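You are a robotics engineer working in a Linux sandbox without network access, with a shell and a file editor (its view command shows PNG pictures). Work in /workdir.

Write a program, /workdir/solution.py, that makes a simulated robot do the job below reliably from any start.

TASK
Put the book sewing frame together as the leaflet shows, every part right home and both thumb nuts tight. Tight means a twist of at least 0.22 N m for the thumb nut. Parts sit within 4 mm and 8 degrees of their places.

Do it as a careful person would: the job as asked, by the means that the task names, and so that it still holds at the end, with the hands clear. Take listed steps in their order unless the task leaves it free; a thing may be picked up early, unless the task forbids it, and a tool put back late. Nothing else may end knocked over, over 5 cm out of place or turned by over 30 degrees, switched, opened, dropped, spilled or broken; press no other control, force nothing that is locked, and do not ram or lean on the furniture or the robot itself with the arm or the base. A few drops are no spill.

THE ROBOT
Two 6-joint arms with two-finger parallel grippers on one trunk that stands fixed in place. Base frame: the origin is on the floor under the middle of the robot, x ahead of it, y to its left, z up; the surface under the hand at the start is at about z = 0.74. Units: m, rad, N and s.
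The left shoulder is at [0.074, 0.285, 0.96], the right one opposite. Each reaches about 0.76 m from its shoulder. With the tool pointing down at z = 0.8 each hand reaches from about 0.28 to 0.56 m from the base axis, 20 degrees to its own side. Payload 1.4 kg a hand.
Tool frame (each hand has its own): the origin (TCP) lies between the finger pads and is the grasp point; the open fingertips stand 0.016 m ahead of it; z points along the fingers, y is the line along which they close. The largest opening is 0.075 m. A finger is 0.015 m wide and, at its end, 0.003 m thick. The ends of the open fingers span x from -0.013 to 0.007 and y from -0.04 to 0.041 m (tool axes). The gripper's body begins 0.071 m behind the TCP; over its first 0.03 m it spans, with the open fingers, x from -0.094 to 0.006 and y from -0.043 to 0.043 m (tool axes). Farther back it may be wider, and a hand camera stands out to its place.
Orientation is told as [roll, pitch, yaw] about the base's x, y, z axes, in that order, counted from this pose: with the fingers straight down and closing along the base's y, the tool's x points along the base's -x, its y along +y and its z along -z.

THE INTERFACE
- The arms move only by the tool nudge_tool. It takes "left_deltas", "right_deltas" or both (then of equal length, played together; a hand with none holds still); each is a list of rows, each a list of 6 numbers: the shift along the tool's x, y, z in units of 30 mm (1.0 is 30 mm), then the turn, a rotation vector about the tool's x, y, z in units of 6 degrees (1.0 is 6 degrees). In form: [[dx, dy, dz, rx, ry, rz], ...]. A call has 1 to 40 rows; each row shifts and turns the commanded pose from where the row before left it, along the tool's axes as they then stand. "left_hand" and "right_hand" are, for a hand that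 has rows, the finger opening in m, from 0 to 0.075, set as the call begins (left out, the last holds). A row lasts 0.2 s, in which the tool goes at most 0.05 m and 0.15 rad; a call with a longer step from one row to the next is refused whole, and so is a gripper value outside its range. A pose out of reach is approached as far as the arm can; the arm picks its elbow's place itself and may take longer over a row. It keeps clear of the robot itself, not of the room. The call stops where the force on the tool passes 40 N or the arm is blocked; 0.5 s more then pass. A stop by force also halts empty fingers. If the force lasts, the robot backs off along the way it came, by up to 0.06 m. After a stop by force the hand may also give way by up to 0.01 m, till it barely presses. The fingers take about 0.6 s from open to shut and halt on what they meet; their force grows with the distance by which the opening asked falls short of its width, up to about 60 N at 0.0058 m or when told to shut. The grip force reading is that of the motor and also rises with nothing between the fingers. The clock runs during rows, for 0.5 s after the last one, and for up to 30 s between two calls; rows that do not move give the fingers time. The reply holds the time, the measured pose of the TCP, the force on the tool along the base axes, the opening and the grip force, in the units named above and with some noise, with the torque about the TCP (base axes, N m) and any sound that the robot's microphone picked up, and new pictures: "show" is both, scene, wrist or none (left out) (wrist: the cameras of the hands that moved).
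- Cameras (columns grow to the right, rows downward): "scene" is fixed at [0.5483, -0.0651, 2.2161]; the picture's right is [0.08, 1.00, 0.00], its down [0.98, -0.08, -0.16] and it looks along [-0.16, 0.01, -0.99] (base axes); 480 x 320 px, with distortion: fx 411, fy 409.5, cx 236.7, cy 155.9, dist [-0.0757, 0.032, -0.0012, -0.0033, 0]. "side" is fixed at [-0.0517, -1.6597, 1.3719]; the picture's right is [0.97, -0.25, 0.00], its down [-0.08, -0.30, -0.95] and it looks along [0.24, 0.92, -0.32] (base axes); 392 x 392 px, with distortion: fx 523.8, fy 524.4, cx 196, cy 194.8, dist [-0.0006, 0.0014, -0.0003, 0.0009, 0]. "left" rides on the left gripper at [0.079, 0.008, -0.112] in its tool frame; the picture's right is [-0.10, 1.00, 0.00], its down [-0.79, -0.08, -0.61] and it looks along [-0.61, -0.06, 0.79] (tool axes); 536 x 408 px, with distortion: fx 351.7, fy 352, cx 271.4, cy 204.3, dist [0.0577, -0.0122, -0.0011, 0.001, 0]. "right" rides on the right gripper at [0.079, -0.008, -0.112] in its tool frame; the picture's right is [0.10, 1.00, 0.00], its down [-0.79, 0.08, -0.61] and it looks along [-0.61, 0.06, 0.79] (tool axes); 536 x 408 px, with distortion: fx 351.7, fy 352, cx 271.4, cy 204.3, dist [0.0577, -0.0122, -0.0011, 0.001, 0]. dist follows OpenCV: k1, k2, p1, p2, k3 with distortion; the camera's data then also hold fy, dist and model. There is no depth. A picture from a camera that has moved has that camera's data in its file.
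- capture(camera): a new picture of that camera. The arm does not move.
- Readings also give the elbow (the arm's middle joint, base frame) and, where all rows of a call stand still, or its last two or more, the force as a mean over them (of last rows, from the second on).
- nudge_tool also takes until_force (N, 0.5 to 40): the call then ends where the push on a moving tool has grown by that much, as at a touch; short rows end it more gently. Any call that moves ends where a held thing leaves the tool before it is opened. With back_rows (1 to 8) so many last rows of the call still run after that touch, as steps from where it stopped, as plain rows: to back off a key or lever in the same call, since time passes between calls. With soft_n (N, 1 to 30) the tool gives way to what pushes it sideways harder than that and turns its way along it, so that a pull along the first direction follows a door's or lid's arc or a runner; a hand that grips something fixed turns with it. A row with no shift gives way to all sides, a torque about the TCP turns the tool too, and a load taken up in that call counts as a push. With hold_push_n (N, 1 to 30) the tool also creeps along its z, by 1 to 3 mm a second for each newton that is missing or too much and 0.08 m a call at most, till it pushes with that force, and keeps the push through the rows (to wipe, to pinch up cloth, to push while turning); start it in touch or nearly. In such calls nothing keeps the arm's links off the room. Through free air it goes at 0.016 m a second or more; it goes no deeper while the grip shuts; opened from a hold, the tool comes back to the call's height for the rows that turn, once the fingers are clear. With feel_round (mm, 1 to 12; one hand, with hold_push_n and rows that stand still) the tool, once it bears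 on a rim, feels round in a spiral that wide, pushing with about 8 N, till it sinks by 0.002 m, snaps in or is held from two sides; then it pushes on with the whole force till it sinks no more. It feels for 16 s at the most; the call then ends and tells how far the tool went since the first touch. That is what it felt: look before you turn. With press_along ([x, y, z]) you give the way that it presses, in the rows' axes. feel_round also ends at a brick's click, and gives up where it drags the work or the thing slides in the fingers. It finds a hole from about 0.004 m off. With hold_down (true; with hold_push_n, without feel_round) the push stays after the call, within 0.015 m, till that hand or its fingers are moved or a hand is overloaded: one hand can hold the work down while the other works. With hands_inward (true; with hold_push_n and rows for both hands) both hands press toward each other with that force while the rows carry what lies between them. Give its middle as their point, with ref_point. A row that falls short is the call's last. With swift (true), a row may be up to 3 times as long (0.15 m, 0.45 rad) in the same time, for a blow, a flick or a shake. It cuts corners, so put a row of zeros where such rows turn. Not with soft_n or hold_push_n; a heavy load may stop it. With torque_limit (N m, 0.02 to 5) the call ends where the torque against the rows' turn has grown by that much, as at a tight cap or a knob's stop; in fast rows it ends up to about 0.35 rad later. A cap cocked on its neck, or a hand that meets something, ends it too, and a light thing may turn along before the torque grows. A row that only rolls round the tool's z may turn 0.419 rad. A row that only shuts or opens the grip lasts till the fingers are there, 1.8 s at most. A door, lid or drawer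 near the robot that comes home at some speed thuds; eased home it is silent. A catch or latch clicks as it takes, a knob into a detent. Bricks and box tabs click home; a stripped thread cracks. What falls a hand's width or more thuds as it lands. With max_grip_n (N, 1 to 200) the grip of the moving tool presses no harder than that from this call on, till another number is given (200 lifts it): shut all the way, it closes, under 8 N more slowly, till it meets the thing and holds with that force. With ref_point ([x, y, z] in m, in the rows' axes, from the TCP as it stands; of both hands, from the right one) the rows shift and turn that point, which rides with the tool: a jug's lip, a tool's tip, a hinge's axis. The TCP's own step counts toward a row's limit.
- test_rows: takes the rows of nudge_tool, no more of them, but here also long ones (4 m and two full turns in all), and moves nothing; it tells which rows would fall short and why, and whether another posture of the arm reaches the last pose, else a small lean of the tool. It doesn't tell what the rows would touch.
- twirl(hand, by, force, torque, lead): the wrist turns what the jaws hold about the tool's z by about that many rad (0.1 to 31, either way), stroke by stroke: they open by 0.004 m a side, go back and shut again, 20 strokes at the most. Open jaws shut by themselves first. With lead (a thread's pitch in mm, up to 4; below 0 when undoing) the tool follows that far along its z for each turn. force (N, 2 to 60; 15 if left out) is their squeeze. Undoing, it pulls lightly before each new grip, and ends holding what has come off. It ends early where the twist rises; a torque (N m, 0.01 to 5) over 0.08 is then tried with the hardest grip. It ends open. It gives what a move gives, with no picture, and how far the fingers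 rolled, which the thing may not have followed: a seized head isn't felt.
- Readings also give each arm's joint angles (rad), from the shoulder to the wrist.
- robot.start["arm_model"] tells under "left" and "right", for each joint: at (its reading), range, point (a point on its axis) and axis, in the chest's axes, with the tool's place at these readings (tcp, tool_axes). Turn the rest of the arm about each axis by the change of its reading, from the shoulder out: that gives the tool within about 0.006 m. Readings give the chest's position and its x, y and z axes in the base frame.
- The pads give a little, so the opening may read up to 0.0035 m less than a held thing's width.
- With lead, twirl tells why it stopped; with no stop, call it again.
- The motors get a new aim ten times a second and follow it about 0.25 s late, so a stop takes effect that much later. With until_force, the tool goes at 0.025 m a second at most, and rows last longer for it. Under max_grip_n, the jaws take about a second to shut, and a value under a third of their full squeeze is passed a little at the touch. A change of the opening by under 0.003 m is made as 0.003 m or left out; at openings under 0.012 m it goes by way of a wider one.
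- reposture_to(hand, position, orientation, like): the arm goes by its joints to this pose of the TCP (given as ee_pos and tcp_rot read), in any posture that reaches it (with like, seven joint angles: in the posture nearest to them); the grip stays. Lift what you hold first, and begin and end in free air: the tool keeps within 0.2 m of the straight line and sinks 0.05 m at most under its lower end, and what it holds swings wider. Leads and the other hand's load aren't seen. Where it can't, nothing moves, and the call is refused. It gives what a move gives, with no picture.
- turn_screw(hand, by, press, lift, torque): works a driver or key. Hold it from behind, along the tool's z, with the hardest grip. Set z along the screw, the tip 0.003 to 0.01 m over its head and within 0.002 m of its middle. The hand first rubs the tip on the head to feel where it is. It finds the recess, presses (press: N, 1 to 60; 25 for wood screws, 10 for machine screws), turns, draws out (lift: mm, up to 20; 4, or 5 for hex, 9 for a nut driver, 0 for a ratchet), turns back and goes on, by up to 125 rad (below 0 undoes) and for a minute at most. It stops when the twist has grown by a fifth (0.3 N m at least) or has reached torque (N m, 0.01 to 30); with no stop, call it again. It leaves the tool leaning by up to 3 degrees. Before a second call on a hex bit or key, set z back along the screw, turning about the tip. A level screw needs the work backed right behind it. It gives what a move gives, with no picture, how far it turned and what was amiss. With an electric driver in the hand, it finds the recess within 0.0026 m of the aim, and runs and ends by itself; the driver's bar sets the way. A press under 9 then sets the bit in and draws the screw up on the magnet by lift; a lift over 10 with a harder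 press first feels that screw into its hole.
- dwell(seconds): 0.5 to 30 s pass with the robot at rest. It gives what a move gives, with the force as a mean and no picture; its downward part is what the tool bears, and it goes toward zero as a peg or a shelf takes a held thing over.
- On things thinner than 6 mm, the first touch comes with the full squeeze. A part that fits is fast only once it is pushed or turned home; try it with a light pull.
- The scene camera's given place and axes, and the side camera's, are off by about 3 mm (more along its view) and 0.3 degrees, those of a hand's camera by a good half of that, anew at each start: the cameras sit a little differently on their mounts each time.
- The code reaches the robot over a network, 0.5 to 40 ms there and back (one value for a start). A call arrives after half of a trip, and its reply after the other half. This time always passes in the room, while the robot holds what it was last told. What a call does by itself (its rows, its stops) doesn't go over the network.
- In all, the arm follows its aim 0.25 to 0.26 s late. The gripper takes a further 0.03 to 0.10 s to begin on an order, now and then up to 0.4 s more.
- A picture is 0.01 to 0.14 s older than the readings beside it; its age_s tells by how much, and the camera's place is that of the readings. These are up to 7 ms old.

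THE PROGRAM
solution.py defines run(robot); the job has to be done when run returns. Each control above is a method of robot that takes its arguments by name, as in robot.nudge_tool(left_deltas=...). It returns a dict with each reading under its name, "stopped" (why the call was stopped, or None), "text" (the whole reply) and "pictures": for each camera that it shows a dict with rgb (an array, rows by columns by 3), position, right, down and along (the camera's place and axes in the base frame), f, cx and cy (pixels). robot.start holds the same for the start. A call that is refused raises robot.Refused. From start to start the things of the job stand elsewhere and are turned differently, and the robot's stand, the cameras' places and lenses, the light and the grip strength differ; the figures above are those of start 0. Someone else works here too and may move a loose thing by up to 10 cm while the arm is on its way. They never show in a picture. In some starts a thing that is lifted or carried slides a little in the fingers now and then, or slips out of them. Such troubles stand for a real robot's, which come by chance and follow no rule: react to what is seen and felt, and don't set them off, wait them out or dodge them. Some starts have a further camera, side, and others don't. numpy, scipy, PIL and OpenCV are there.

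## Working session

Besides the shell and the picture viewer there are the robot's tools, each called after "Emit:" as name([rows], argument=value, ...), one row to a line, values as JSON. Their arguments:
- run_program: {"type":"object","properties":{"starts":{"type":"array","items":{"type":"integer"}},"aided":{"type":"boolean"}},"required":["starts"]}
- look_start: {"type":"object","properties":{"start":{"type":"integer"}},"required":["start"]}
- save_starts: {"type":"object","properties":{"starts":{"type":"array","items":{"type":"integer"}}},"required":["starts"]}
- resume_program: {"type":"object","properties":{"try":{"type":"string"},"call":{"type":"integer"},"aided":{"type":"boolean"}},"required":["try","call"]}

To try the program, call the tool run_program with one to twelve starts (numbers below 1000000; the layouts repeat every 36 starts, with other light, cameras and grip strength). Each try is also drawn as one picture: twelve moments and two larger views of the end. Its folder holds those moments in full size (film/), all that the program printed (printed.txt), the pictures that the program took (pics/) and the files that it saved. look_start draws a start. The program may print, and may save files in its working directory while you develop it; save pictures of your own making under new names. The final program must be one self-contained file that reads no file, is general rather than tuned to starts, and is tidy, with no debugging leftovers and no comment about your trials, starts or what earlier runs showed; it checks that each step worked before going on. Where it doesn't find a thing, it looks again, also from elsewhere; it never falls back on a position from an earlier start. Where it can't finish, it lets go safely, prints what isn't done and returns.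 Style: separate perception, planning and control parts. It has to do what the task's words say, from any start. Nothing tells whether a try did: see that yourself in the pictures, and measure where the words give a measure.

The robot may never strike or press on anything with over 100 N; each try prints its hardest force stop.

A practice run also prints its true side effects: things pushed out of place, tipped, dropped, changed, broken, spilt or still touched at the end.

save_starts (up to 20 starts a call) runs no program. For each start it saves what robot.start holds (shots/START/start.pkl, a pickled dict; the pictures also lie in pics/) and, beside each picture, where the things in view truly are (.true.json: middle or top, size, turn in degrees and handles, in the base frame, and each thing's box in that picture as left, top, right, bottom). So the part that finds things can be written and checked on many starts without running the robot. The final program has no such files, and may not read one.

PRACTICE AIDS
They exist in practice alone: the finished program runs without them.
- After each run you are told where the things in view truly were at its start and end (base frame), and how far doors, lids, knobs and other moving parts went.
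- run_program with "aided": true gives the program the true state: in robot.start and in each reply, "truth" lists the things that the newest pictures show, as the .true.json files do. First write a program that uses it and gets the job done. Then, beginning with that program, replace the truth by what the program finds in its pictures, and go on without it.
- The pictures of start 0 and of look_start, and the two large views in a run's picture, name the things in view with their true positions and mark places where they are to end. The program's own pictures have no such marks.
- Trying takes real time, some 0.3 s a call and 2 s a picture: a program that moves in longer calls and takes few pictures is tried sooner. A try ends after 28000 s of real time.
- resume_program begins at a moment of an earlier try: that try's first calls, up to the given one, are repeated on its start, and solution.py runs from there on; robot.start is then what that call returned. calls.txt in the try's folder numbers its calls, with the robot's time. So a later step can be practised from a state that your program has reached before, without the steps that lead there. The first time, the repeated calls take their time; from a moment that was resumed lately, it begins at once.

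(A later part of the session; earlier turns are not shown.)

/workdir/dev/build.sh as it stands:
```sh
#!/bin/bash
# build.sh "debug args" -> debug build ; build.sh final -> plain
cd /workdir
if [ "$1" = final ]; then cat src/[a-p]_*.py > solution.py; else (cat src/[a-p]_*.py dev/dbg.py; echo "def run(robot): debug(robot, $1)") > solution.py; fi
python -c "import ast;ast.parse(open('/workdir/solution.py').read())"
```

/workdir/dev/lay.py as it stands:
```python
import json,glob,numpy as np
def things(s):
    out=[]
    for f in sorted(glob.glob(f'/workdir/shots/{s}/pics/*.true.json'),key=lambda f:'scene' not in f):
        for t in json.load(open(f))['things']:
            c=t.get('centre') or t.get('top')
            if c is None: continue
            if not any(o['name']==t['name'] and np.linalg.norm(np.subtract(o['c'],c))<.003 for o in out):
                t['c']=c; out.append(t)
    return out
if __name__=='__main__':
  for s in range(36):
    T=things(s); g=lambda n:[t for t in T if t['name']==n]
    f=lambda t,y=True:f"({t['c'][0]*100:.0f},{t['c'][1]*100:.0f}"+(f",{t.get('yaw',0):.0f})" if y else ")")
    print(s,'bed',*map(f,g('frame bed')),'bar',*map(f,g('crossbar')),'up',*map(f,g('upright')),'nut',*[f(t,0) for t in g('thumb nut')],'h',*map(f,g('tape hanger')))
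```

```bash
cd /workdir; cat dev/mall.sh dev/mh.sh; (time dev/mall.sh) 2>&1 | tail -3; dev/mh.sh | cut -c1-200
```

```text
#!/bin/bash
cd /workdir; L=${@:-$(seq 0 35)}
echo $L | tr ' ' '\n' | OMP_NUM_THREADS=1 xargs -P2 -n1 timeout 400 python dev/mock.py > /tmp/m.txt 2>&1; sort -n /tmp/m.txt > /tmp/ms.txt
#!/bin/bash
# hanger tokens of the mock results
python - <<'P'
for l in open('/tmp/ms.txt'):
    w=l.split(); print(*w[:3],*[x for x in w[3:] if x.startswith('ha')],l[l.find('!!'):].strip()[:100] if '!!' in l else '')
P
real	3m36.006s
user	6m22.469s
sys	0m34.158s
~~^^^^^^^^^^ 
~~^^^^^^^^^^ 
~~^^^^^^^^^^ 
~~^^^^^^^^^^ 
~~^^^^^^^^^^ 
~~^^^^^^^^^^ 
~~^^^^^^^^^^ 
~~^^^^^^^^^^ 
~~^^^^^^^^^^ 
~~^^^^^^^^^^ 
~~^^^^^^^^^^ 
~~^^^^^^^^^^ 
~~^^^^^^^^^^ 
~~^^^^^^^^^^ 
~~^^^^^^^^^^ 
~~^^^^^^^^^^ 
~~^^^^^^^^^^ 
~~^^^^^^^^^^ 
~~^^^^^^^^^^ 
~~^^^^^^^^^^ 
~~^^^^^^^^^^ 
~~^^^^^^^^^^ 
~~^^^^^^^^^^ 
~~^^^^^^^^^^ 
~~^^^^^^^^^^ 
~~^^^^^^^^^^ 
~~^^^^^^^^^^ 
~~^^^^^^^^^^ 
~~~~~~~~~^^^^^^^^^^^^ 
~~~~~~~~~^^^^^^^^^^^^ 
~~~~~~~~~^^^^^^^^^^^^ 
~~~~~~~~~^^^^^^^^^^^^ 
~~~~~~~~~^^^^^^^^^^^^ 
~~~~~~~~~^^^^^^^^^^^^ 
~~~~~~~~~^^^^^^^^^^^^ 
~~~~~~~~~^^^^^^^^^^^^ 
~~~^^^ 
~~~^^^ 
~~~^^^ 
~~~^^^ 
~~~^^^ 
~~~^^^ 
~~~^^^ 
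~~~^^^ 
~~~^^^ 
~~~^^^ 
~~~^^^ 
~~~^^^ 
~~~^^^ 
~~~^^^ 
~~~^^^ 
~~~^^^ 
~~~^^^ 
~~~^^^ 
~~~^^^ 
~~~^^^ 
~~~^^^ 
~~~^^^ 
~~~^^^ 
~~~^^^ 
~~~^^^ 
~~~^^^ 
~~~^^^ 
~~~^^^ 
~~^^^^^^^^ 
~~^^^^^^^^ 
~~^^^^^^^^ 
~~^^^^^^^^ 
~~^^^^^^^^ 
~~^^^^^^^^ 
~~^^^^^^^^ 
~~^^^^^^^^ 
~~~~^^^^ 
~~~~^^^^ 
~~~~^^^^ 
~~~~^^^^ 
~~~~^^^^ 
~~~~^^^^ 
~~~~^^^^ 
~~~~^^^^ 
~~~~^^^^ 
~~~~^^^^ 
~~~~^^^^ 
~~~~^^^^ 
~~~~^^^^ 
~~~~^^^^ 
~~~~^^^^ 
~~~~^^^^ 
~~~~^^^^ 
~~~~^^^^ 
~~~~^^^^ 
~~~~^^^^ 
~~~~^^^^ 
~~~~^^^^ 
~~~~^^^^ 
~~~~^^^^ 
~~~~^^^^ 
~~~~^^^^ 
~~~~^^^^ 
~~~~^^^^ 
~~~~~~~^^ 
~~~~~~~^^ 
~~~~~~~^^ 
~~~~~~~^^ 
~~~~~~~^^ 
~~~~~~~^^ 
~~~~~~~^^ 
~~~~~~~^^ 
~~~~~~~^^ 
~~~~~~~^^ 
~~~~~~~^^ 
~~~~~~~^^ 
~~~~~~~^^ 
~~~~~~~^^ 
~~~~~~~^^ 
~~~~~~~^^ 
~~~~~~~^^ 
~~~~~~~^^ 
~~~~~~~^^ 
~~~~~~~^^ 
~~~~~~~^^ 
~~~~~~~^^ 
~~~~~~~^^ 
~~~~~~~^^ 
~~~~~~~^^ 
~~~~~~~^^ 
~~~~~~~^^ 
~~~~~~~^^ 
(self.hands.grasp if part.parent 
(self.hands.grasp if part.parent 
(self.hands.grasp if part.parent 
(self.hands.grasp if part.parent 
(self.hands.grasp if part.parent 
(self.hands.grasp if part.parent 
(self.hands.grasp if part.parent 
(self.hands.grasp if part.parent 
T=part.pose()@t.grasp; ST['log'].append(f"{part.name[:2]}{t.arm.side[0].upper()}{-T[2,0]:.1f}"+('/'*bool(abs(T[2,1])>.15) if 
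T=part.pose()@t.grasp; ST['log'].append(f"{part.name[:2]}{t.arm.side[0].upper()}{-T[2,0]:.1f}"+('/'*bool(abs(T[2,1])>.15) if 
T=part.pose()@t.grasp; ST['log'].append(f"{part.name[:2]}{t.arm.side[0].upper()}{-T[2,0]:.1f}"+('/'*bool(abs(T[2,1])>.15) if 
T=part.pose()@t.grasp; ST['log'].append(f"{part.name[:2]}{t.arm.side[0].upper()}{-T[2,0]:.1f}"+('/'*bool(abs(T[2,1])>.15) if 
T=part.pose()@t.grasp; ST['log'].append(f"{part.name[:2]}{t.arm.side[0].upper()}{-T[2,0]:.1f}"+('/'*bool(abs(T[2,1])>.15) if 
T=part.pose()@t.grasp; ST['log'].append(f"{part.name[:2]}{t.arm.side[0].upper()}{-T[2,0]:.1f}"+('/'*bool(abs(T[2,1])>.15) if 
T=part.pose()@t.grasp; ST['log'].append(f"{part.name[:2]}{t.arm.side[0].upper()}{-T[2,0]:.1f}"+('/'*bool(abs(T[2,1])>.15) if 
T=part.pose()@t.grasp; ST['log'].append(f"{part.name[:2]}{t.arm.side[0].upper()}{-T[2,0]:.1f}"+('/'*bool(abs(T[2,1])>.15) if 
T=part.pose()@t.grasp; ST['log'].append(f"{part.name[:2]}{t.arm.side[0].upper()}{-T[2,0]:.1f}"+('/'*bool(abs(T[2,1])>.15) if 
T=part.pose()@t.grasp; ST['log'].append(f"{part.name[:2]}{t.arm.side[0].upper()}{-T[2,0]:.1f}"+('/'*bool(abs(T[2,1])>.15) if 
T=part.pose()@t.grasp; ST['log'].append(f"{part.name[:2]}{t.arm.side[0].upper()}{-T[2,0]:.1f}"+('/'*bool(abs(T[2,1])>.15) if 
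T=part.pose()@t.grasp; ST['log'].append(f"{part.name[:2]}{t.arm.side[0].upper()}{-T[2,0]:.1f}"+('/'*bool(abs(T[2,1])>.15) if 
T=part.pose()@t.grasp; ST['log'].append(f"{part.name[:2]}{t.arm.side[0].upper()}{-T[2,0]:.1f}"+('/'*bool(abs(T[2,1])>.15) if 
T=part.pose()@t.grasp; ST['log'].append(f"{part.name[:2]}{t.arm.side[0].upper()}{-T[2,0]:.1f}"+('/'*bool(abs(T[2,1])>.15) if 
T=part.pose()@t.grasp; ST['log'].append(f"{part.name[:2]}{t.arm.side[0].upper()}{-T[2,0]:.1f}"+('/'*bool(abs(T[2,1])>.15) if 
T=part.pose()@t.grasp; ST['log'].append(f"{part.name[:2]}{t.arm.side[0].upper()}{-T[2,0]:.1f}"+('/'*bool(abs(T[2,1])>.15) if 
T=part.pose()@t.grasp; ST['log'].append(f"{part.name[:2]}{t.arm.side[0].upper()}{-T[2,0]:.1f}"+('/'*bool(abs(T[2,1])>.15) if 
T=part.pose()@t.grasp; ST['log'].append(f"{part.name[:2]}{t.arm.side[0].upper()}{-T[2,0]:.1f}"+('/'*bool(abs(T[2,1])>.15) if 
T=part.pose()@t.grasp; ST['log'].append(f"{part.name[:2]}{t.arm.side[0].upper()}{-T[2,0]:.1f}"+('/'*bool(abs(T[2,1])>.15) if 
T=part.pose()@t.grasp; ST['log'].append(f"{part.name[:2]}{t.arm.side[0].upper()}{-T[2,0]:.1f}"+('/'*bool(abs(T[2,1])>.15) if 
T=part.pose()@t.grasp; ST['log'].append(f"{part.name[:2]}{t.arm.side[0].upper()}{-T[2,0]:.1f}"+('/'*bool(abs(T[2,1])>.15) if 
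T=part.pose()@t.grasp; ST['log'].append(f"{part.name[:2]}{t.arm.side[0].upper()}{-T[2,0]:.1f}"+('/'*bool(abs(T[2,1])>.15) if 
T=part.pose()@t.grasp; ST['log'].append(f"{part.name[:2]}{t.arm.side[0].upper()}{-T[2,0]:.1f}"+('/'*bool(abs(T[2,1])>.15) if 
T=part.pose()@t.grasp; ST['log'].append(f"{part.name[:2]}{t.arm.side[0].upper()}{-T[2,0]:.1f}"+('/'*bool(abs(T[2,1])>.15) if 
T=part.pose()@t.grasp; ST['log'].append(f"{part.name[:2]}{t.arm.side[0].upper()}{-T[2,0]:.1f}"+('/'*bool(abs(T[2,1])>.15) if 
T=part.pose()@t.grasp; ST['log'].append(f"{part.name[:2]}{t.arm.side[0].upper()}{-T[2,0]:.1f}"+('/'*bool(abs(T[2,1])>.15) if 
T=part.pose()@t.grasp; ST['log'].append(f"{part.name[:2]}{t.arm.side[0].upper()}{-T[2,0]:.1f}"+('/'*bool(abs(T[2,1])>.15) if 
T=part.pose()@t.grasp; ST['log'].append(f"{part.name[:2]}{t.arm.side[0].upper()}{-T[2,0]:.1f}"+('/'*bool(abs(T[2,1])>.15) if 
arm = next((arm 
arm = next((arm 
arm = next((arm 
arm = next((arm 
arm = next((arm 
arm = next((arm 
arm = next((arm 
arm = next((arm 
arm.send([], 3, opening=0) 
arm.send([], 3, opening=0) 
arm.send([], 3, opening=0) 
arm.send([], 3, opening=0) 
arm.send([], 3, opening=0) 
arm.send([], 3, opening=0) 
arm.send([], 3, opening=0) 
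arm.send([], 3, opening=0) 
arm.send([], 3, opening=0) 
arm.send([], 3, opening=0) 
arm.send([], 3, opening=0) 
arm.send([], 3, opening=0) 
arm.send([], 3, opening=0) 
arm.send([], 3, opening=0) 
arm.send([], 3, opening=0) 
arm.send([], 3, opening=0) 
arm.send([], 3, opening=0) 
arm.send([], 3, opening=0) 
arm.send([], 3, opening=0) 
arm.send([], 3, opening=0) 
arm.send([], 3, opening=0) 
arm.send([], 3, opening=0) 
arm.send([], 3, opening=0) 
arm.send([], 3, opening=0) 
arm.send([], 3, opening=0) 
arm.send([], 3, opening=0) 
arm.send([], 3, opening=0) 
arm.send([], 3, opening=0) 
def fit(s,seat): ST['seat']=seat; 
def fit(s,seat): ST['seat']=seat; 
def fit(s,seat): ST['seat']=seat; 
def fit(s,seat): ST['seat']=seat; 
def fit(s,seat): ST['seat']=seat; 
def fit(s,seat): ST['seat']=seat; 
def fit(s,seat): ST['seat']=seat; 
def fit(s,seat): ST['seat']=seat; 
for s in 
for s in 
for s in 
for s in 
for s in 
for s in 
for s in 
for s in 
for s in 
for s in 
for s in 
for s in 
for s in 
for s in 
for s in 
for s in 
for s in 
for s in 
for s in 
for s in 
for s in 
for s in 
for s in 
for s in 
for s in 
for s in 
for s in 
for s in 
return action(*arguments) 
return action(*arguments) 
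return action(*arguments) 
return action(*arguments) 
return action(*arguments) 
return action(*arguments) 
return action(*arguments) 
return action(*arguments) 
return action(*arguments) 
return action(*arguments) 
return action(*arguments) 
return action(*arguments) 
return action(*arguments) 
return action(*arguments) 
return action(*arguments) 
return action(*arguments) 
return action(*arguments) 
return action(*arguments) 
return action(*arguments) 
return action(*arguments) 
return action(*arguments) 
return action(*arguments) 
return action(*arguments) 
return action(*arguments) 
return action(*arguments) 
return action(*arguments) 
return action(*arguments) 
return action(*arguments) 
return action(*arguments) 
return action(*arguments) 
return action(*arguments) 
return action(*arguments) 
return action(*arguments) 
return action(*arguments) 
return action(*arguments) 
return action(*arguments) 
return action(*arguments) 
return action(*arguments) 
return action(*arguments) 
return action(*arguments) 
return action(*arguments) 
return action(*arguments) 
return action(*arguments) 
return action(*arguments) 
return action(*arguments) 
return action(*arguments) 
return action(*arguments) 
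return action(*arguments) 
self.grasp(part, transfer) 
self.grasp(part, transfer) 
self.grasp(part, transfer) 
self.grasp(part, transfer) 
self.grasp(part, transfer) 
self.grasp(part, transfer) 
self.grasp(part, transfer) 
self.grasp(part, transfer) 
self.grasp(part, transfer) 
self.grasp(part, transfer) 
self.grasp(part, transfer) 
self.grasp(part, transfer) 
self.grasp(part, transfer) 
self.grasp(part, transfer) 
self.grasp(part, transfer) 
self.grasp(part, transfer) 
self.grasp(part, transfer) 
self.grasp(part, transfer) 
self.grasp(part, transfer) 
self.grasp(part, transfer) 
self.grasp(part, transfer) 
self.grasp(part, transfer) 
self.grasp(part, transfer) 
self.grasp(part, transfer) 
self.grasp(part, transfer) 
self.grasp(part, transfer) 
self.grasp(part, transfer) 
self.grasp(part, transfer) 
self.hands.pick(self.parts[seat], move) 
self.hands.pick(self.parts[seat], move) 
self.hands.pick(self.parts[seat], move) 
self.hands.pick(self.parts[seat], move) 
self.hands.pick(self.parts[seat], move) 
self.hands.pick(self.parts[seat], move) 
self.hands.pick(self.parts[seat], move) 
self.hands.pick(self.parts[seat], move) 
self.hands.pick(self.parts[seat], move) 
self.hands.pick(self.parts[seat], move) 
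self.hands.pick(self.parts[seat], move) 
self.hands.pick(self.parts[seat], move) 
self.hands.pick(self.parts[seat], move) 
self.hands.pick(self.parts[seat], move) 
self.hands.pick(self.parts[seat], move) 
self.hands.pick(self.parts[seat], move) 
self.hands.pick(self.parts[seat], move) 
self.hands.pick(self.parts[seat], move) 
self.hands.pick(self.parts[seat], move) 
self.hands.pick(self.parts[seat], move) 
self.linkage.q=np.array(aims[-1]); self.aim=self.q; ST['t']+=.2*(len(aims)+still)+.5 
self.linkage.q=np.array(aims[-1]); self.aim=self.q; ST['t']+=.2*(len(aims)+still)+.5 
self.linkage.q=np.array(aims[-1]); self.aim=self.q; ST['t']+=.2*(len(aims)+still)+.5 
self.linkage.q=np.array(aims[-1]); self.aim=self.q; ST['t']+=.2*(len(aims)+still)+.5 
self.linkage.q=np.array(aims[-1]); self.aim=self.q; ST['t']+=.2*(len(aims)+still)+.5 
self.linkage.q=np.array(aims[-1]); self.aim=self.q; ST['t']+=.2*(len(aims)+still)+.5 
self.linkage.q=np.array(aims[-1]); self.aim=self.q; ST['t']+=.2*(len(aims)+still)+.5 
self.linkage.q=np.array(aims[-1]); self.aim=self.q; ST['t']+=.2*(len(aims)+still)+.5 
self.linkage.q=np.array(aims[-1]); self.aim=self.q; ST['t']+=.2*(len(aims)+still)+.5 
self.linkage.q=np.array(aims[-1]); self.aim=self.q; ST['t']+=.2*(len(aims)+still)+.5 
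self.linkage.q=np.array(aims[-1]); self.aim=self.q; ST['t']+=.2*(len(aims)+still)+.5 
self.linkage.q=np.array(aims[-1]); self.aim=self.q; ST['t']+=.2*(len(aims)+still)+.5 
self.linkage.q=np.array(aims[-1]); self.aim=self.q; ST['t']+=.2*(len(aims)+still)+.5 
self.linkage.q=np.array(aims[-1]); self.aim=self.q; ST['t']+=.2*(len(aims)+still)+.5 
self.linkage.q=np.array(aims[-1]); self.aim=self.q; ST['t']+=.2*(len(aims)+still)+.5 
self.linkage.q=np.array(aims[-1]); self.aim=self.q; ST['t']+=.2*(len(aims)+still)+.5 
self.linkage.q=np.array(aims[-1]); self.aim=self.q; ST['t']+=.2*(len(aims)+still)+.5 
self.linkage.q=np.array(aims[-1]); self.aim=self.q; ST['t']+=.2*(len(aims)+still)+.5 
self.linkage.q=np.array(aims[-1]); self.aim=self.q; ST['t']+=.2*(len(aims)+still)+.5 
self.linkage.q=np.array(aims[-1]); self.aim=self.q; ST['t']+=.2*(len(aims)+still)+.5 
self.linkage.q=np.array(aims[-1]); self.aim=self.q; ST['t']+=.2*(len(aims)+still)+.5 
self.linkage.q=np.array(aims[-1]); self.aim=self.q; ST['t']+=.2*(len(aims)+still)+.5 
self.linkage.q=np.array(aims[-1]); self.aim=self.q; ST['t']+=.2*(len(aims)+still)+.5 
self.linkage.q=np.array(aims[-1]); self.aim=self.q; ST['t']+=.2*(len(aims)+still)+.5 
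self.linkage.q=np.array(aims[-1]); self.aim=self.q; ST['t']+=.2*(len(aims)+still)+.5 
self.linkage.q=np.array(aims[-1]); self.aim=self.q; ST['t']+=.2*(len(aims)+still)+.5 
self.linkage.q=np.array(aims[-1]); self.aim=self.q; ST['t']+=.2*(len(aims)+still)+.5 
self.linkage.q=np.array(aims[-1]); self.aim=self.q; ST['t']+=.2*(len(aims)+still)+.5 
self.persist(self.fit, seat) 
self.persist(self.fit, seat) 
self.persist(self.fit, seat) 
self.persist(self.fit, seat) 
self.persist(self.fit, seat) 
self.persist(self.fit, seat) 
self.persist(self.fit, seat) 
self.persist(self.fit, seat) 
self.persist(self.lay_out) 
self.persist(self.lay_out) 
self.persist(self.lay_out) 
self.persist(self.lay_out) 
self.persist(self.lay_out) 
self.persist(self.lay_out) 
self.persist(self.lay_out) 
self.persist(self.lay_out) 
self.persist(self.lay_out) 
self.persist(self.lay_out) 
self.persist(self.lay_out) 
self.persist(self.lay_out) 
self.persist(self.lay_out) 
self.persist(self.lay_out) 
self.persist(self.lay_out) 
self.persist(self.lay_out) 
self.persist(self.lay_out) 
self.persist(self.lay_out) 
self.persist(self.lay_out) 
self.persist(self.lay_out) 
self.persist(self.move_aside, seat, site, 
self.persist(self.move_aside, seat, site, 
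self.persist(self.move_aside, seat, site, 
self.persist(self.move_aside, seat, site, 
self.persist(self.move_aside, seat, site, 
self.persist(self.move_aside, seat, site, 
self.persist(self.move_aside, seat, site, 
self.persist(self.move_aside, seat, site, 
self.persist(self.move_aside, seat, site, 
self.persist(self.move_aside, seat, site, 
self.persist(self.move_aside, seat, site, 
self.persist(self.move_aside, seat, site, 
self.persist(self.move_aside, seat, site, 
self.persist(self.move_aside, seat, site, 
self.persist(self.move_aside, seat, site, 
self.persist(self.move_aside, seat, site, 
self.persist(self.move_aside, seat, site, 
self.persist(self.move_aside, seat, site, 
self.persist(self.move_aside, seat, site, 
self.persist(self.move_aside, seat, site, 
try: J.build(); r='OK' 
try: J.build(); r='OK' 
try: J.build(); r='OK' 
try: J.build(); r='OK' 
try: J.build(); r='OK' 
try: J.build(); r='OK' 
try: J.build(); r='OK' 
try: J.build(); r='OK' 
try: J.build(); r='OK' 
try: J.build(); r='OK' 
try: J.build(); r='OK' 
try: J.build(); r='OK' 
try: J.build(); r='OK' 
try: J.build(); r='OK' 
try: J.build(); r='OK' 
try: J.build(); r='OK' 
try: J.build(); r='OK' 
try: J.build(); r='OK' 
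try: J.build(); r='OK' 
try: J.build(); r='OK' 
try: J.build(); r='OK' 
try: J.build(); r='OK' 
try: J.build(); r='OK' 
try: J.build(); r='OK' 
try: J.build(); r='OK' 
try: J.build(); r='OK' 
try: J.build(); r='OK' 
try: J.build(); r='OK' 
~~~~~~~~^^^^^^^^^^^^^^^^^^ 
~~~~~~~~^^^^^^^^^^^^^^^^^^ 
~~~~~~~~^^^^^^^^^^^^^^^^^^ 
~~~~~~~~^^^^^^^^^^^^^^^^^^ 
~~~~~~~~^^^^^^^^^^^^^^^^^^ 
~~~~~~~~^^^^^^^^^^^^^^^^^^ 
< truncated lines 455-544 >
...^^^^^^^^^^^^^^^^^^^^^^^^^^^^^^^^^^^^^^ 
~~~~~~~~~~~~^^^^^^^^^^^^^^^^^^^^^^^^^^^^^^^^^^^^^^^^^^^^^^^^^^^^^^^^^^^^ 
~~~~~~~~~~~~^^^^^^^^^^^^^^^^^^^^^^^^^^^^^^^^^^^^^^^^^^^^^^^^^^^^^^^^^^^^ 
~~~~~~~~~~~~^^^^^^^^^^^^^^^^^^^^^^^^^^^^^^^^^^^^^^^^^^^^^^^^^^^^^^^^^^^^ 
~~~~~~~~~~~~^^^^^^^^^^^^^^^^^^^^^^^^^^^^^^^^^^^^^^^^^^^^^^^^^^^^^^^^^^^^ 
~~~~~~~~~~~~^^^^^^^^^^^^^^^^^^^^^^^^^^^^^^^^^^^^^^^^^^^^^^^^^^^^^^^^^^^^ 
~~~~~~~~~~~~^^^^^^^^^^^^^^^^^^^^^^^^^^^^^^^^^^^^^^^^^^^^^^^^^^^^^^^^^^^^ 
~~~~~~~~~~~~^^^^^^^^^^^^^^^^^^^^^^^^^^^^^^^^^^^^^^^^^^^^^^^^^^^^^^^^^^^^ 
~~~~~~~~~~~~^^^^^^^^^^^^^^^^^^^^^^^^^^^^^^^^^^^^^^^^^^^^^^^^^^^^^^^^^^^^ 
~~~~~~~~~~~~~~~^^^^^^^^^^^^^^^^^^^^^^^^ 
~~~~~~~~~~~~~~~^^^^^^^^^^^^^^^^^^^^^^^^ 
~~~~~~~~~~~~~~~^^^^^^^^^^^^^^^^^^^^^^^^ 
~~~~~~~~~~~~~~~^^^^^^^^^^^^^^^^^^^^^^^^ 
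~~~~~~~~~~~~~~~^^^^^^^^^^^^^^^^^^^^^^^^ 
~~~~~~~~~~~~~~~^^^^^^^^^^^^^^^^^^^^^^^^ 
~~~~~~~~~~~~~~~^^^^^^^^^^^^^^^^^^^^^^^^ 
~~~~~~~~~~~~~~~^^^^^^^^^^^^^^^^^^^^^^^^ 
~~~~~~~~~~~~~~~^^^^^^^^^^^^^^^^^^^^^^^^ 
~~~~~~~~~~~~~~~^^^^^^^^^^^^^^^^^^^^^^^^ 
~~~~~~~~~~~~~~~^^^^^^^^^^^^^^^^^^^^^^^^ 
~~~~~~~~~~~~~~~^^^^^^^^^^^^^^^^^^^^^^^^ 
~~~~~~~~~~~~~~~^^^^^^^^^^^^^^^^^^^^^^^^ 
~~~~~~~~~~~~~~~^^^^^^^^^^^^^^^^^^^^^^^^ 
~~~~~~~~~~~~~~~^^^^^^^^^^^^^^^^^^^^^^^^ 
~~~~~~~~~~~~~~~^^^^^^^^^^^^^^^^^^^^^^^^ 
~~~~~~~~~~~~~~~^^^^^^^^^^^^^^^^^^^^^^^^ 
~~~~~~~~~~~~~~~^^^^^^^^^^^^^^^^^^^^^^^^ 
~~~~~~~~~~~~~~~^^^^^^^^^^^^^^^^^^^^^^^^ 
~~~~~~~~~~~~~~~^^^^^^^^^^^^^^^^^^^^^^^^ 
~~~~~~~~~~~~~~~~~~~~~~~~~~~~~~~~~~~~~~~~~~~~~~~~~~~~~~~~~~~~~~^^^^^^^^^^^^^^^^ 
~~~~~~~~~~~~~~~~~~~~~~~~~~~~~~~~~~~~~~~~~~~~~~~~~~~~~~~~~~~~~~^^^^^^^^^^^^^^^^ 
~~~~~~~~~~~~~~~~~~~~~~~~~~~~~~~~~~~~~~~~~~~~~~~~~~~~~~~~~~~~~~^^^^^^^^^^^^^^^^ 
~~~~~~~~~~~~~~~~~~~~~~~~~~~~~~~~~~~~~~~~~~~~~~~~~~~~~~~~~~~~~~^^^^^^^^^^^^^^^^ 
~~~~~~~~~~~~~~~~~~~~~~~~~~~~~~~~~~~~~~~~~~~~~~~~~~~~~~~~~~~~~~^^^^^^^^^^^^^^^^ 
~~~~~~~~~~~~~~~~~~~~~~~~~~~~~~~~~~~~~~~~~~~~~~~~~~~~~~~~~~~~~~^^^^^^^^^^^^^^^^ 
~~~~~~~~~~~~~~~~~~~~~~~~~~~~~~~~~~~~~~~~~~~~~~~~~~~~~~~~~~~~~~^^^^^^^^^^^^^^^^ 
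~~~~~~~~~~~~~~~~~~~~~~~~~~~~~~~~~~~~~~~~~~~~~~~~~~~~~~~~~~~~~~^^^^^^^^^^^^^^^^ 
File "/workdir/dev/mock.py", line 
File "/workdir/dev/mock.py", line 
File "/workdir/dev/mock.py", line 
File "/workdir/dev/mock.py", line 
File "/workdir/dev/mock.py", line 
File "/workdir/dev/mock.py", line 
File "/workdir/dev/mock.py", line 
File "/workdir/dev/mock.py", line 
File "/workdir/dev/mock.py", line 
File "/workdir/dev/mock.py", line 
File "/workdir/dev/mock.py", line 
File "/workdir/dev/mock.py", line 
File "/workdir/dev/mock.py", line 
File "/workdir/dev/mock.py", line 
File "/workdir/dev/mock.py", line 
File "/workdir/dev/mock.py", line 
File "/workdir/dev/mock.py", line 
File "/workdir/dev/mock.py", line 
File "/workdir/dev/mock.py", line 
File "/workdir/dev/mock.py", line 
File "/workdir/dev/mock.py", line 
File "/workdir/dev/mock.py", line 
File "/workdir/dev/mock.py", line 
File "/workdir/dev/mock.py", line 
File "/workdir/dev/mock.py", line 
File "/workdir/dev/mock.py", line 
File "/workdir/dev/mock.py", line 
File "/workdir/dev/mock.py", line 
File "/workdir/dev/mock.py", line 
File "/workdir/dev/mock.py", line 
File "/workdir/dev/mock.py", line 
File "/workdir/dev/mock.py", line 
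File "/workdir/dev/mock.py", line 
File "/workdir/dev/mock.py", line 
File "/workdir/dev/mock.py", line 
File "/workdir/dev/mock.py", line 
File "/workdir/dev/mock.py", line 
File "/workdir/dev/mock.py", line 
File "/workdir/dev/mock.py", line 
File "/workdir/dev/mock.py", line 
File "/workdir/dev/mock.py", line 
File "/workdir/dev/mock.py", line 
File "/workdir/dev/mock.py", line 
File "/workdir/dev/mock.py", line 
File "/workdir/dev/mock.py", line 
File "/workdir/dev/mock.py", line 
File "/workdir/dev/mock.py", line 
File "/workdir/dev/mock.py", line 
File "/workdir/dev/mock.py", line 
File "/workdir/dev/mock.py", line 
File "/workdir/dev/mock.py", line 
File "/workdir/dev/mock.py", line 
File "/workdir/dev/mock.py", line 
File "/workdir/dev/mock.py", line 
File "/workdir/dev/mock.py", line 
File "/workdir/dev/mock.py", line 
File "/workdir/dev/mock.py", line 
File "/workdir/dev/mock.py", line 
File "/workdir/dev/mock.py", line 
File "/workdir/dev/mock.py", line 
File "/workdir/dev/mock.py", line 
File "/workdir/dev/mock.py", line 
File "/workdir/dev/mock.py", line 
File "/workdir/dev/mock.py", line 
File "/workdir/dev/mock.py", line 
File "/workdir/dev/mock.py", line 
File "/workdir/dev/mock.py", line 
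File "/workdir/dev/mock.py", line 
File "/workdir/dev/mock.py", line 
File "/workdir/dev/mock.py", line 
File "/workdir/dev/mock.py", line 
File "/workdir/dev/mock.py", line 
File "/workdir/dev/mock.py", line 
File "/workdir/dev/mock.py", line 
File "/workdir/dev/mock.py", line 
File "/workdir/dev/mock.py", line 
File "/workdir/dev/mock.py", line 
File "/workdir/dev/mock.py", line 
File "/workdir/dev/mock.py", line 
File "/workdir/dev/mock.py", line 
File "/workdir/dev/mock.py", line 
File "/workdir/dev/mock.py", line 
File "/workdir/dev/mock.py", line 
File "/workdir/dev/mock.py", line 
File "/workdir/dev/mock.py", line 
File "/workdir/dev/mock.py", line 
File "/workdir/dev/mock.py", line 
File "/workdir/dev/mock.py", line 
File "/workdir/dev/mock.py", line 
File "/workdir/dev/mock.py", line 
File "/workdir/dev/mock.py", line 
File "/workdir/dev/mock.py", line 
File "/workdir/dev/mock.py", line 
File "/workdir/dev/mock.py", line 
File "/workdir/dev/mock.py", line 
File "/workdir/dev/mock.py", line 
File "/workdir/dev/mock.py", line 
File "/workdir/dev/mock.py", line 
File "/workdir/dev/mock.py", line 
File "/workdir/dev/mock.py", line 
File "/workdir/dev/mock.py", line 
File "/workdir/dev/mock.py", line 
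File "/workdir/dev/mock.py", line 
File "/workdir/dev/mock.py", line 
File "/workdir/dev/mock.py", line 
File "/workdir/dev/mock.py", line 
File "/workdir/dev/mock.py", line 
File "/workdir/dev/mock.py", line 
File "/workdir/dev/mock.py", line 
File "/workdir/dev/mock.py", line 
File "/workdir/dev/mock.py", line 
File "/workdir/dev/mock.py", line 
File "/workdir/dev/mock.py", line 
File "/workdir/dev/mock.py", line 
File "/workdir/dev/mock.py", line 
File "/workdir/dev/mock.py", line 
File "/workdir/dev/mock.py", line 
File "/workdir/dev/mock.py", line 
File "/workdir/dev/mock.py", line 
File "/workdir/dev/mock.py", line 
File "/workdir/src/m_hands.py", line 
File "/workdir/src/m_hands.py", line 
File "/workdir/src/m_hands.py", line 
File "/workdir/src/m_hands.py", line 
File "/workdir/src/m_hands.py", line 
File "/workdir/src/m_hands.py", line 
File "/workdir/src/m_hands.py", line 
File "/workdir/src/m_hands.py", line 
File "/workdir/src/m_hands.py", line 
File "/workdir/src/m_hands.py", line 
File "/workdir/src/m_hands.py", line 
File "/workdir/src/m_hands.py", line 
File "/workdir/src/m_hands.py", line 
File "/workdir/src/m_hands.py", line 
File "/workdir/src/m_hands.py", line 
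File "/workdir/src/m_hands.py", line 
File "/workdir/src/m_hands.py", line 
File "/workdir/src/m_hands.py", line 
File "/workdir/src/m_hands.py", line 
File "/workdir/src/m_hands.py", line 
File "/workdir/src/m_hands.py", line 
File "/workdir/src/m_hands.py", line 
File "/workdir/src/m_hands.py", line 
File "/workdir/src/m_hands.py", line 
File "/workdir/src/m_hands.py", line 
File "/workdir/src/m_hands.py", line 
File "/workdir/src/m_hands.py", line 
File "/workdir/src/m_hands.py", line 
File "/workdir/src/m_hands.py", line 
File "/workdir/src/m_hands.py", line 
File "/workdir/src/m_hands.py", line 
File "/workdir/src/m_hands.py", line 
File "/workdir/src/m_hands.py", line 
File "/workdir/src/m_hands.py", line 
File "/workdir/src/m_hands.py", line 
File "/workdir/src/m_hands.py", line 
File "/workdir/src/m_hands.py", line 
File "/workdir/src/m_hands.py", line 
File "/workdir/src/m_hands.py", line 
File "/workdir/src/m_hands.py", line 
File "/workdir/src/m_hands.py", line 
File "/workdir/src/m_hands.py", line 
File "/workdir/src/m_hands.py", line 
File "/workdir/src/m_hands.py", line 
File "/workdir/src/m_hands.py", line 
File "/workdir/src/m_hands.py", line 
File "/workdir/src/m_hands.py", line 
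File "/workdir/src/m_hands.py", line 
File "/workdir/src/m_hands.py", line 
File "/workdir/src/m_hands.py", line 
File "/workdir/src/m_hands.py", line 
File "/workdir/src/m_hands.py", line 
File "/workdir/src/m_hands.py", line 
File "/workdir/src/m_hands.py", line 
File "/workdir/src/m_hands.py", line 
File "/workdir/src/m_hands.py", line 
File "/workdir/src/p_job.py", line 
File "/workdir/src/p_job.py", line 
File "/workdir/src/p_job.py", line 
File "/workdir/src/p_job.py", line 
File "/workdir/src/p_job.py", line 
File "/workdir/src/p_job.py", line 
File "/workdir/src/p_job.py", line 
File "/workdir/src/p_job.py", line 
File "/workdir/src/p_job.py", line 
File "/workdir/src/p_job.py", line 
File "/workdir/src/p_job.py", line 
File "/workdir/src/p_job.py", line 
File "/workdir/src/p_job.py", line 
File "/workdir/src/p_job.py", line 
File "/workdir/src/p_job.py", line 
File "/workdir/src/p_job.py", line 
File "/workdir/src/p_job.py", line 
File "/workdir/src/p_job.py", line 
File "/workdir/src/p_job.py", line 
File "/workdir/src/p_job.py", line 
File "/workdir/src/p_job.py", line 
File "/workdir/src/p_job.py", line 
File "/workdir/src/p_job.py", line 
File "/workdir/src/p_job.py", line 
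File "/workdir/src/p_job.py", line 
File "/workdir/src/p_job.py", line 
File "/workdir/src/p_job.py", line 
File "/workdir/src/p_job.py", line 
File "/workdir/src/p_job.py", line 
File "/workdir/src/p_job.py", line 
File "/workdir/src/p_job.py", line 
File "/workdir/src/p_job.py", line 
File "/workdir/src/p_job.py", line 
File "/workdir/src/p_job.py", line 
File "/workdir/src/p_job.py", line 
File "/workdir/src/p_job.py", line 
File "/workdir/src/p_job.py", line 
File "/workdir/src/p_job.py", line 
File "/workdir/src/p_job.py", line 
File "/workdir/src/p_job.py", line 
File "/workdir/src/p_job.py", line 
File "/workdir/src/p_job.py", line 
File "/workdir/src/p_job.py", line 
File "/workdir/src/p_job.py", line 
File "/workdir/src/p_job.py", line 
File "/workdir/src/p_job.py", line 
File "/workdir/src/p_job.py", line 
File "/workdir/src/p_job.py", line 
File "/workdir/src/p_job.py", line 
File "/workdir/src/p_job.py", line 
File "/workdir/src/p_job.py", line 
File "/workdir/src/p_job.py", line 
File "/workdir/src/p_job.py", line 
File "/workdir/src/p_job.py", line 
File "/workdir/src/p_job.py", line 
File "/workdir/src/p_job.py", line 
File "/workdir/src/p_job.py", line 
File "/workdir/src/p_job.py", line 
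File "/workdir/src/p_job.py", line 
File "/workdir/src/p_job.py", line 
File "/workdir/src/p_job.py", line 
File "/workdir/src/p_job.py", line 
File "/workdir/src/p_job.py", line 
File "/workdir/src/p_job.py", line 
File "/workdir/src/p_job.py", line 
File "/workdir/src/p_job.py", line 
File "/workdir/src/p_job.py", line 
File "/workdir/src/p_job.py", line 
File "/workdir/src/p_job.py", line 
File "/workdir/src/p_job.py", line 
File "/workdir/src/p_job.py", line 
File "/workdir/src/p_job.py", line 
File "/workdir/src/p_job.py", line 
File "/workdir/src/p_job.py", line 
File "/workdir/src/p_job.py", line 
File "/workdir/src/p_job.py", line 
File "/workdir/src/p_job.py", line 
File "/workdir/src/p_job.py", line 
File "/workdir/src/p_job.py", line 
File "/workdir/src/p_job.py", line 
File "/workdir/src/p_job.py", line 
File "/workdir/src/p_job.py", line 
File "/workdir/src/p_job.py", line 
File "/workdir/src/p_job.py", line 
File "/workdir/src/p_job.py", line 
File "/workdir/src/p_job.py", line 
File "/workdir/src/p_job.py", line 
File "/workdir/src/p_job.py", line 
File "/workdir/src/p_job.py", line 
File "/workdir/src/p_job.py", line 
File "/workdir/src/p_job.py", line 
File "/workdir/src/p_job.py", line 
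File "/workdir/src/p_job.py", line 
File "/workdir/src/p_job.py", line 
File "/workdir/src/p_job.py", line 
File "/workdir/src/p_job.py", line 
File "/workdir/src/p_job.py", line 
File "/workdir/src/p_job.py", line 
File "/workdir/src/p_job.py", line 
File "/workdir/src/p_job.py", line 
File "/workdir/src/p_job.py", line 
File "/workdir/src/p_job.py", line 
File "/workdir/src/p_job.py", line 
File "/workdir/src/p_job.py", line 
File "/workdir/src/p_job.py", line 
File "/workdir/src/p_job.py", line 
File "/workdir/src/p_job.py", line 
File "/workdir/src/p_job.py", line 
File "/workdir/src/p_job.py", line 
File "/workdir/src/p_job.py", line 
File "/workdir/src/p_job.py", line 
File "/workdir/src/p_job.py", line 
File "/workdir/src/p_job.py", line 
File "/workdir/src/p_job.py", line 
File "/workdir/src/p_job.py", line 
File "/workdir/src/p_job.py", line 
File "/workdir/src/p_job.py", line 
File "/workdir/src/p_job.py", line 
File "/workdir/src/p_job.py", line 
File "/workdir/src/p_job.py", line 
File "/workdir/src/p_job.py", line 
File "/workdir/src/p_job.py", line 
File "/workdir/src/p_job.py", line 
File "/workdir/src/p_job.py", line 
File "/workdir/src/p_job.py", line 
File "/workdir/src/p_job.py", line 
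File "/workdir/src/p_job.py", line 
File "/workdir/src/p_job.py", line 
File "/workdir/src/p_job.py", line 
File "/workdir/src/p_job.py", line 
File "/workdir/src/p_job.py", line 
File "/workdir/src/p_job.py", line 
IndexError: list index 
IndexError: list index 
IndexError: list index 
IndexError: list index 
IndexError: list index 
IndexError: list index 
IndexError: list index 
IndexError: list index 
IndexError: list index 
IndexError: list index 
IndexError: list index 
IndexError: list index 
IndexError: list index 
IndexError: list index 
IndexError: list index 
IndexError: list index 
IndexError: list index 
IndexError: list index 
IndexError: list index 
IndexError: list index 
IndexError: list index 
IndexError: list index 
IndexError: list index 
IndexError: list index 
IndexError: list index 
IndexError: list index 
IndexError: list index 
IndexError: list index 
Traceback (most recent 
Traceback (most recent 
Traceback (most recent 
Traceback (most recent 
Traceback (most recent 
Traceback (most recent 
Traceback (most recent 
Traceback (most recent 
Traceback (most recent 
Traceback (most recent 
Traceback (most recent 
Traceback (most recent 
Traceback (most recent 
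Traceback (most recent 
Traceback (most recent 
Traceback (most recent 
Traceback (most recent 
Traceback (most recent 
Traceback (most recent 
Traceback (most recent 
Traceback (most recent 
Traceback (most recent 
Traceback (most recent 
Traceback (most recent 
Traceback (most recent 
Traceback (most recent 
Traceback (most recent 
Traceback (most recent 
7 OK 23s haR0.2> haL-0.0> haL-0.1> haL-0.6 haL-0.6 haR-0.2 haR-0.6 
16 OK 15s haL0.1> haR-0.3 haR0.5 haL-0.6 haL-0.2/ 
19 OK 27s haR0.2> haR0.5> haR-0.6 haR-0.6 haR0.4 haR-0.4 haL-0.6 
24 OK 11s haR-0.3 haR-0.5 haL-0.5 haL-0.4 
27 OK 22s haR0.2> haL0.2> haL0.5> haR-0.2 haR-0.2 haL-0.6 haL-0.5 
29 OK 18s haL0.5> haL-0.2> haR-0.6 haR-0.4 haL-0.5 haL-0.6 
30 OK 18s haR0.0w79(6.8)> haR0.5 haR-0.5 haL-0.6 haL-0.1 
33 OK 23s haL0.0> haR-0.2 haR-0.4 haL-0.4 haL-0.6 
```

```bash
cd /workdir; sed -i "s/self.linkage.q=np.array(aims\[-1\]); /self.linkage.q=np.array(aims[-1]) if len(aims) else self.q; /" dev/mock.py
cat > dev/mh.sh <<'EOF'
#!/bin/bash
# short mock results
echo "OK: $(grep -c '^[0-9]* OK' /tmp/ms.txt)  tracebacks: $(grep -c Traceback /tmp/ms.txt)"; grep '^[0-9]' /tmp/ms.txt | grep -v '^[0-9]* OK' | cut -c1-200 | head; grep '^[0-9].*!!' /tmp/ms.txt | sed 's/ [^!]*!!/ !!/' | cut -c1-120 | head; grep Error /tmp/ms.txt | sort | uniq -c | head -3
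EOF
(time dev/mall.sh) 2>&1 | tail -3; dev/mh.sh
```

```text
real	4m50.634s
user	8m27.440s
sys	0m42.357s
OK: 22  tracebacks: 14
     14 KeyError: 'w'
```

```bash
cd /workdir; grep -n "'w'" dev/mock.py | cut -c1-250
```

```text
11:    if opening is not None: self.opening=opening if opening else ST['w']
18:def squeeze(s,arm,grip,force=200): ST['w']=grip.width-.001; sq(s,arm,grip,force)
```

```bash
cd /workdir; sed -i "11s/ST\['w'\]/ST.get('w',.02)/" dev/mock.py; L=$(for i in $(seq 0 35); do grep -q "^$i OK" /tmp/ms.txt || echo $i; done); dev/mall.sh $L; dev/mh.sh; dev/build.sh "tries=6"; df -h /workdir | tail -1
```

```text
OK: 14  tracebacks: 0
/dev/vda        252G   17G   66G  20% /
```

```bash
cd /workdir; tail -1 solution.py
```

```text
def run(robot): debug(robot, tries=6)
```

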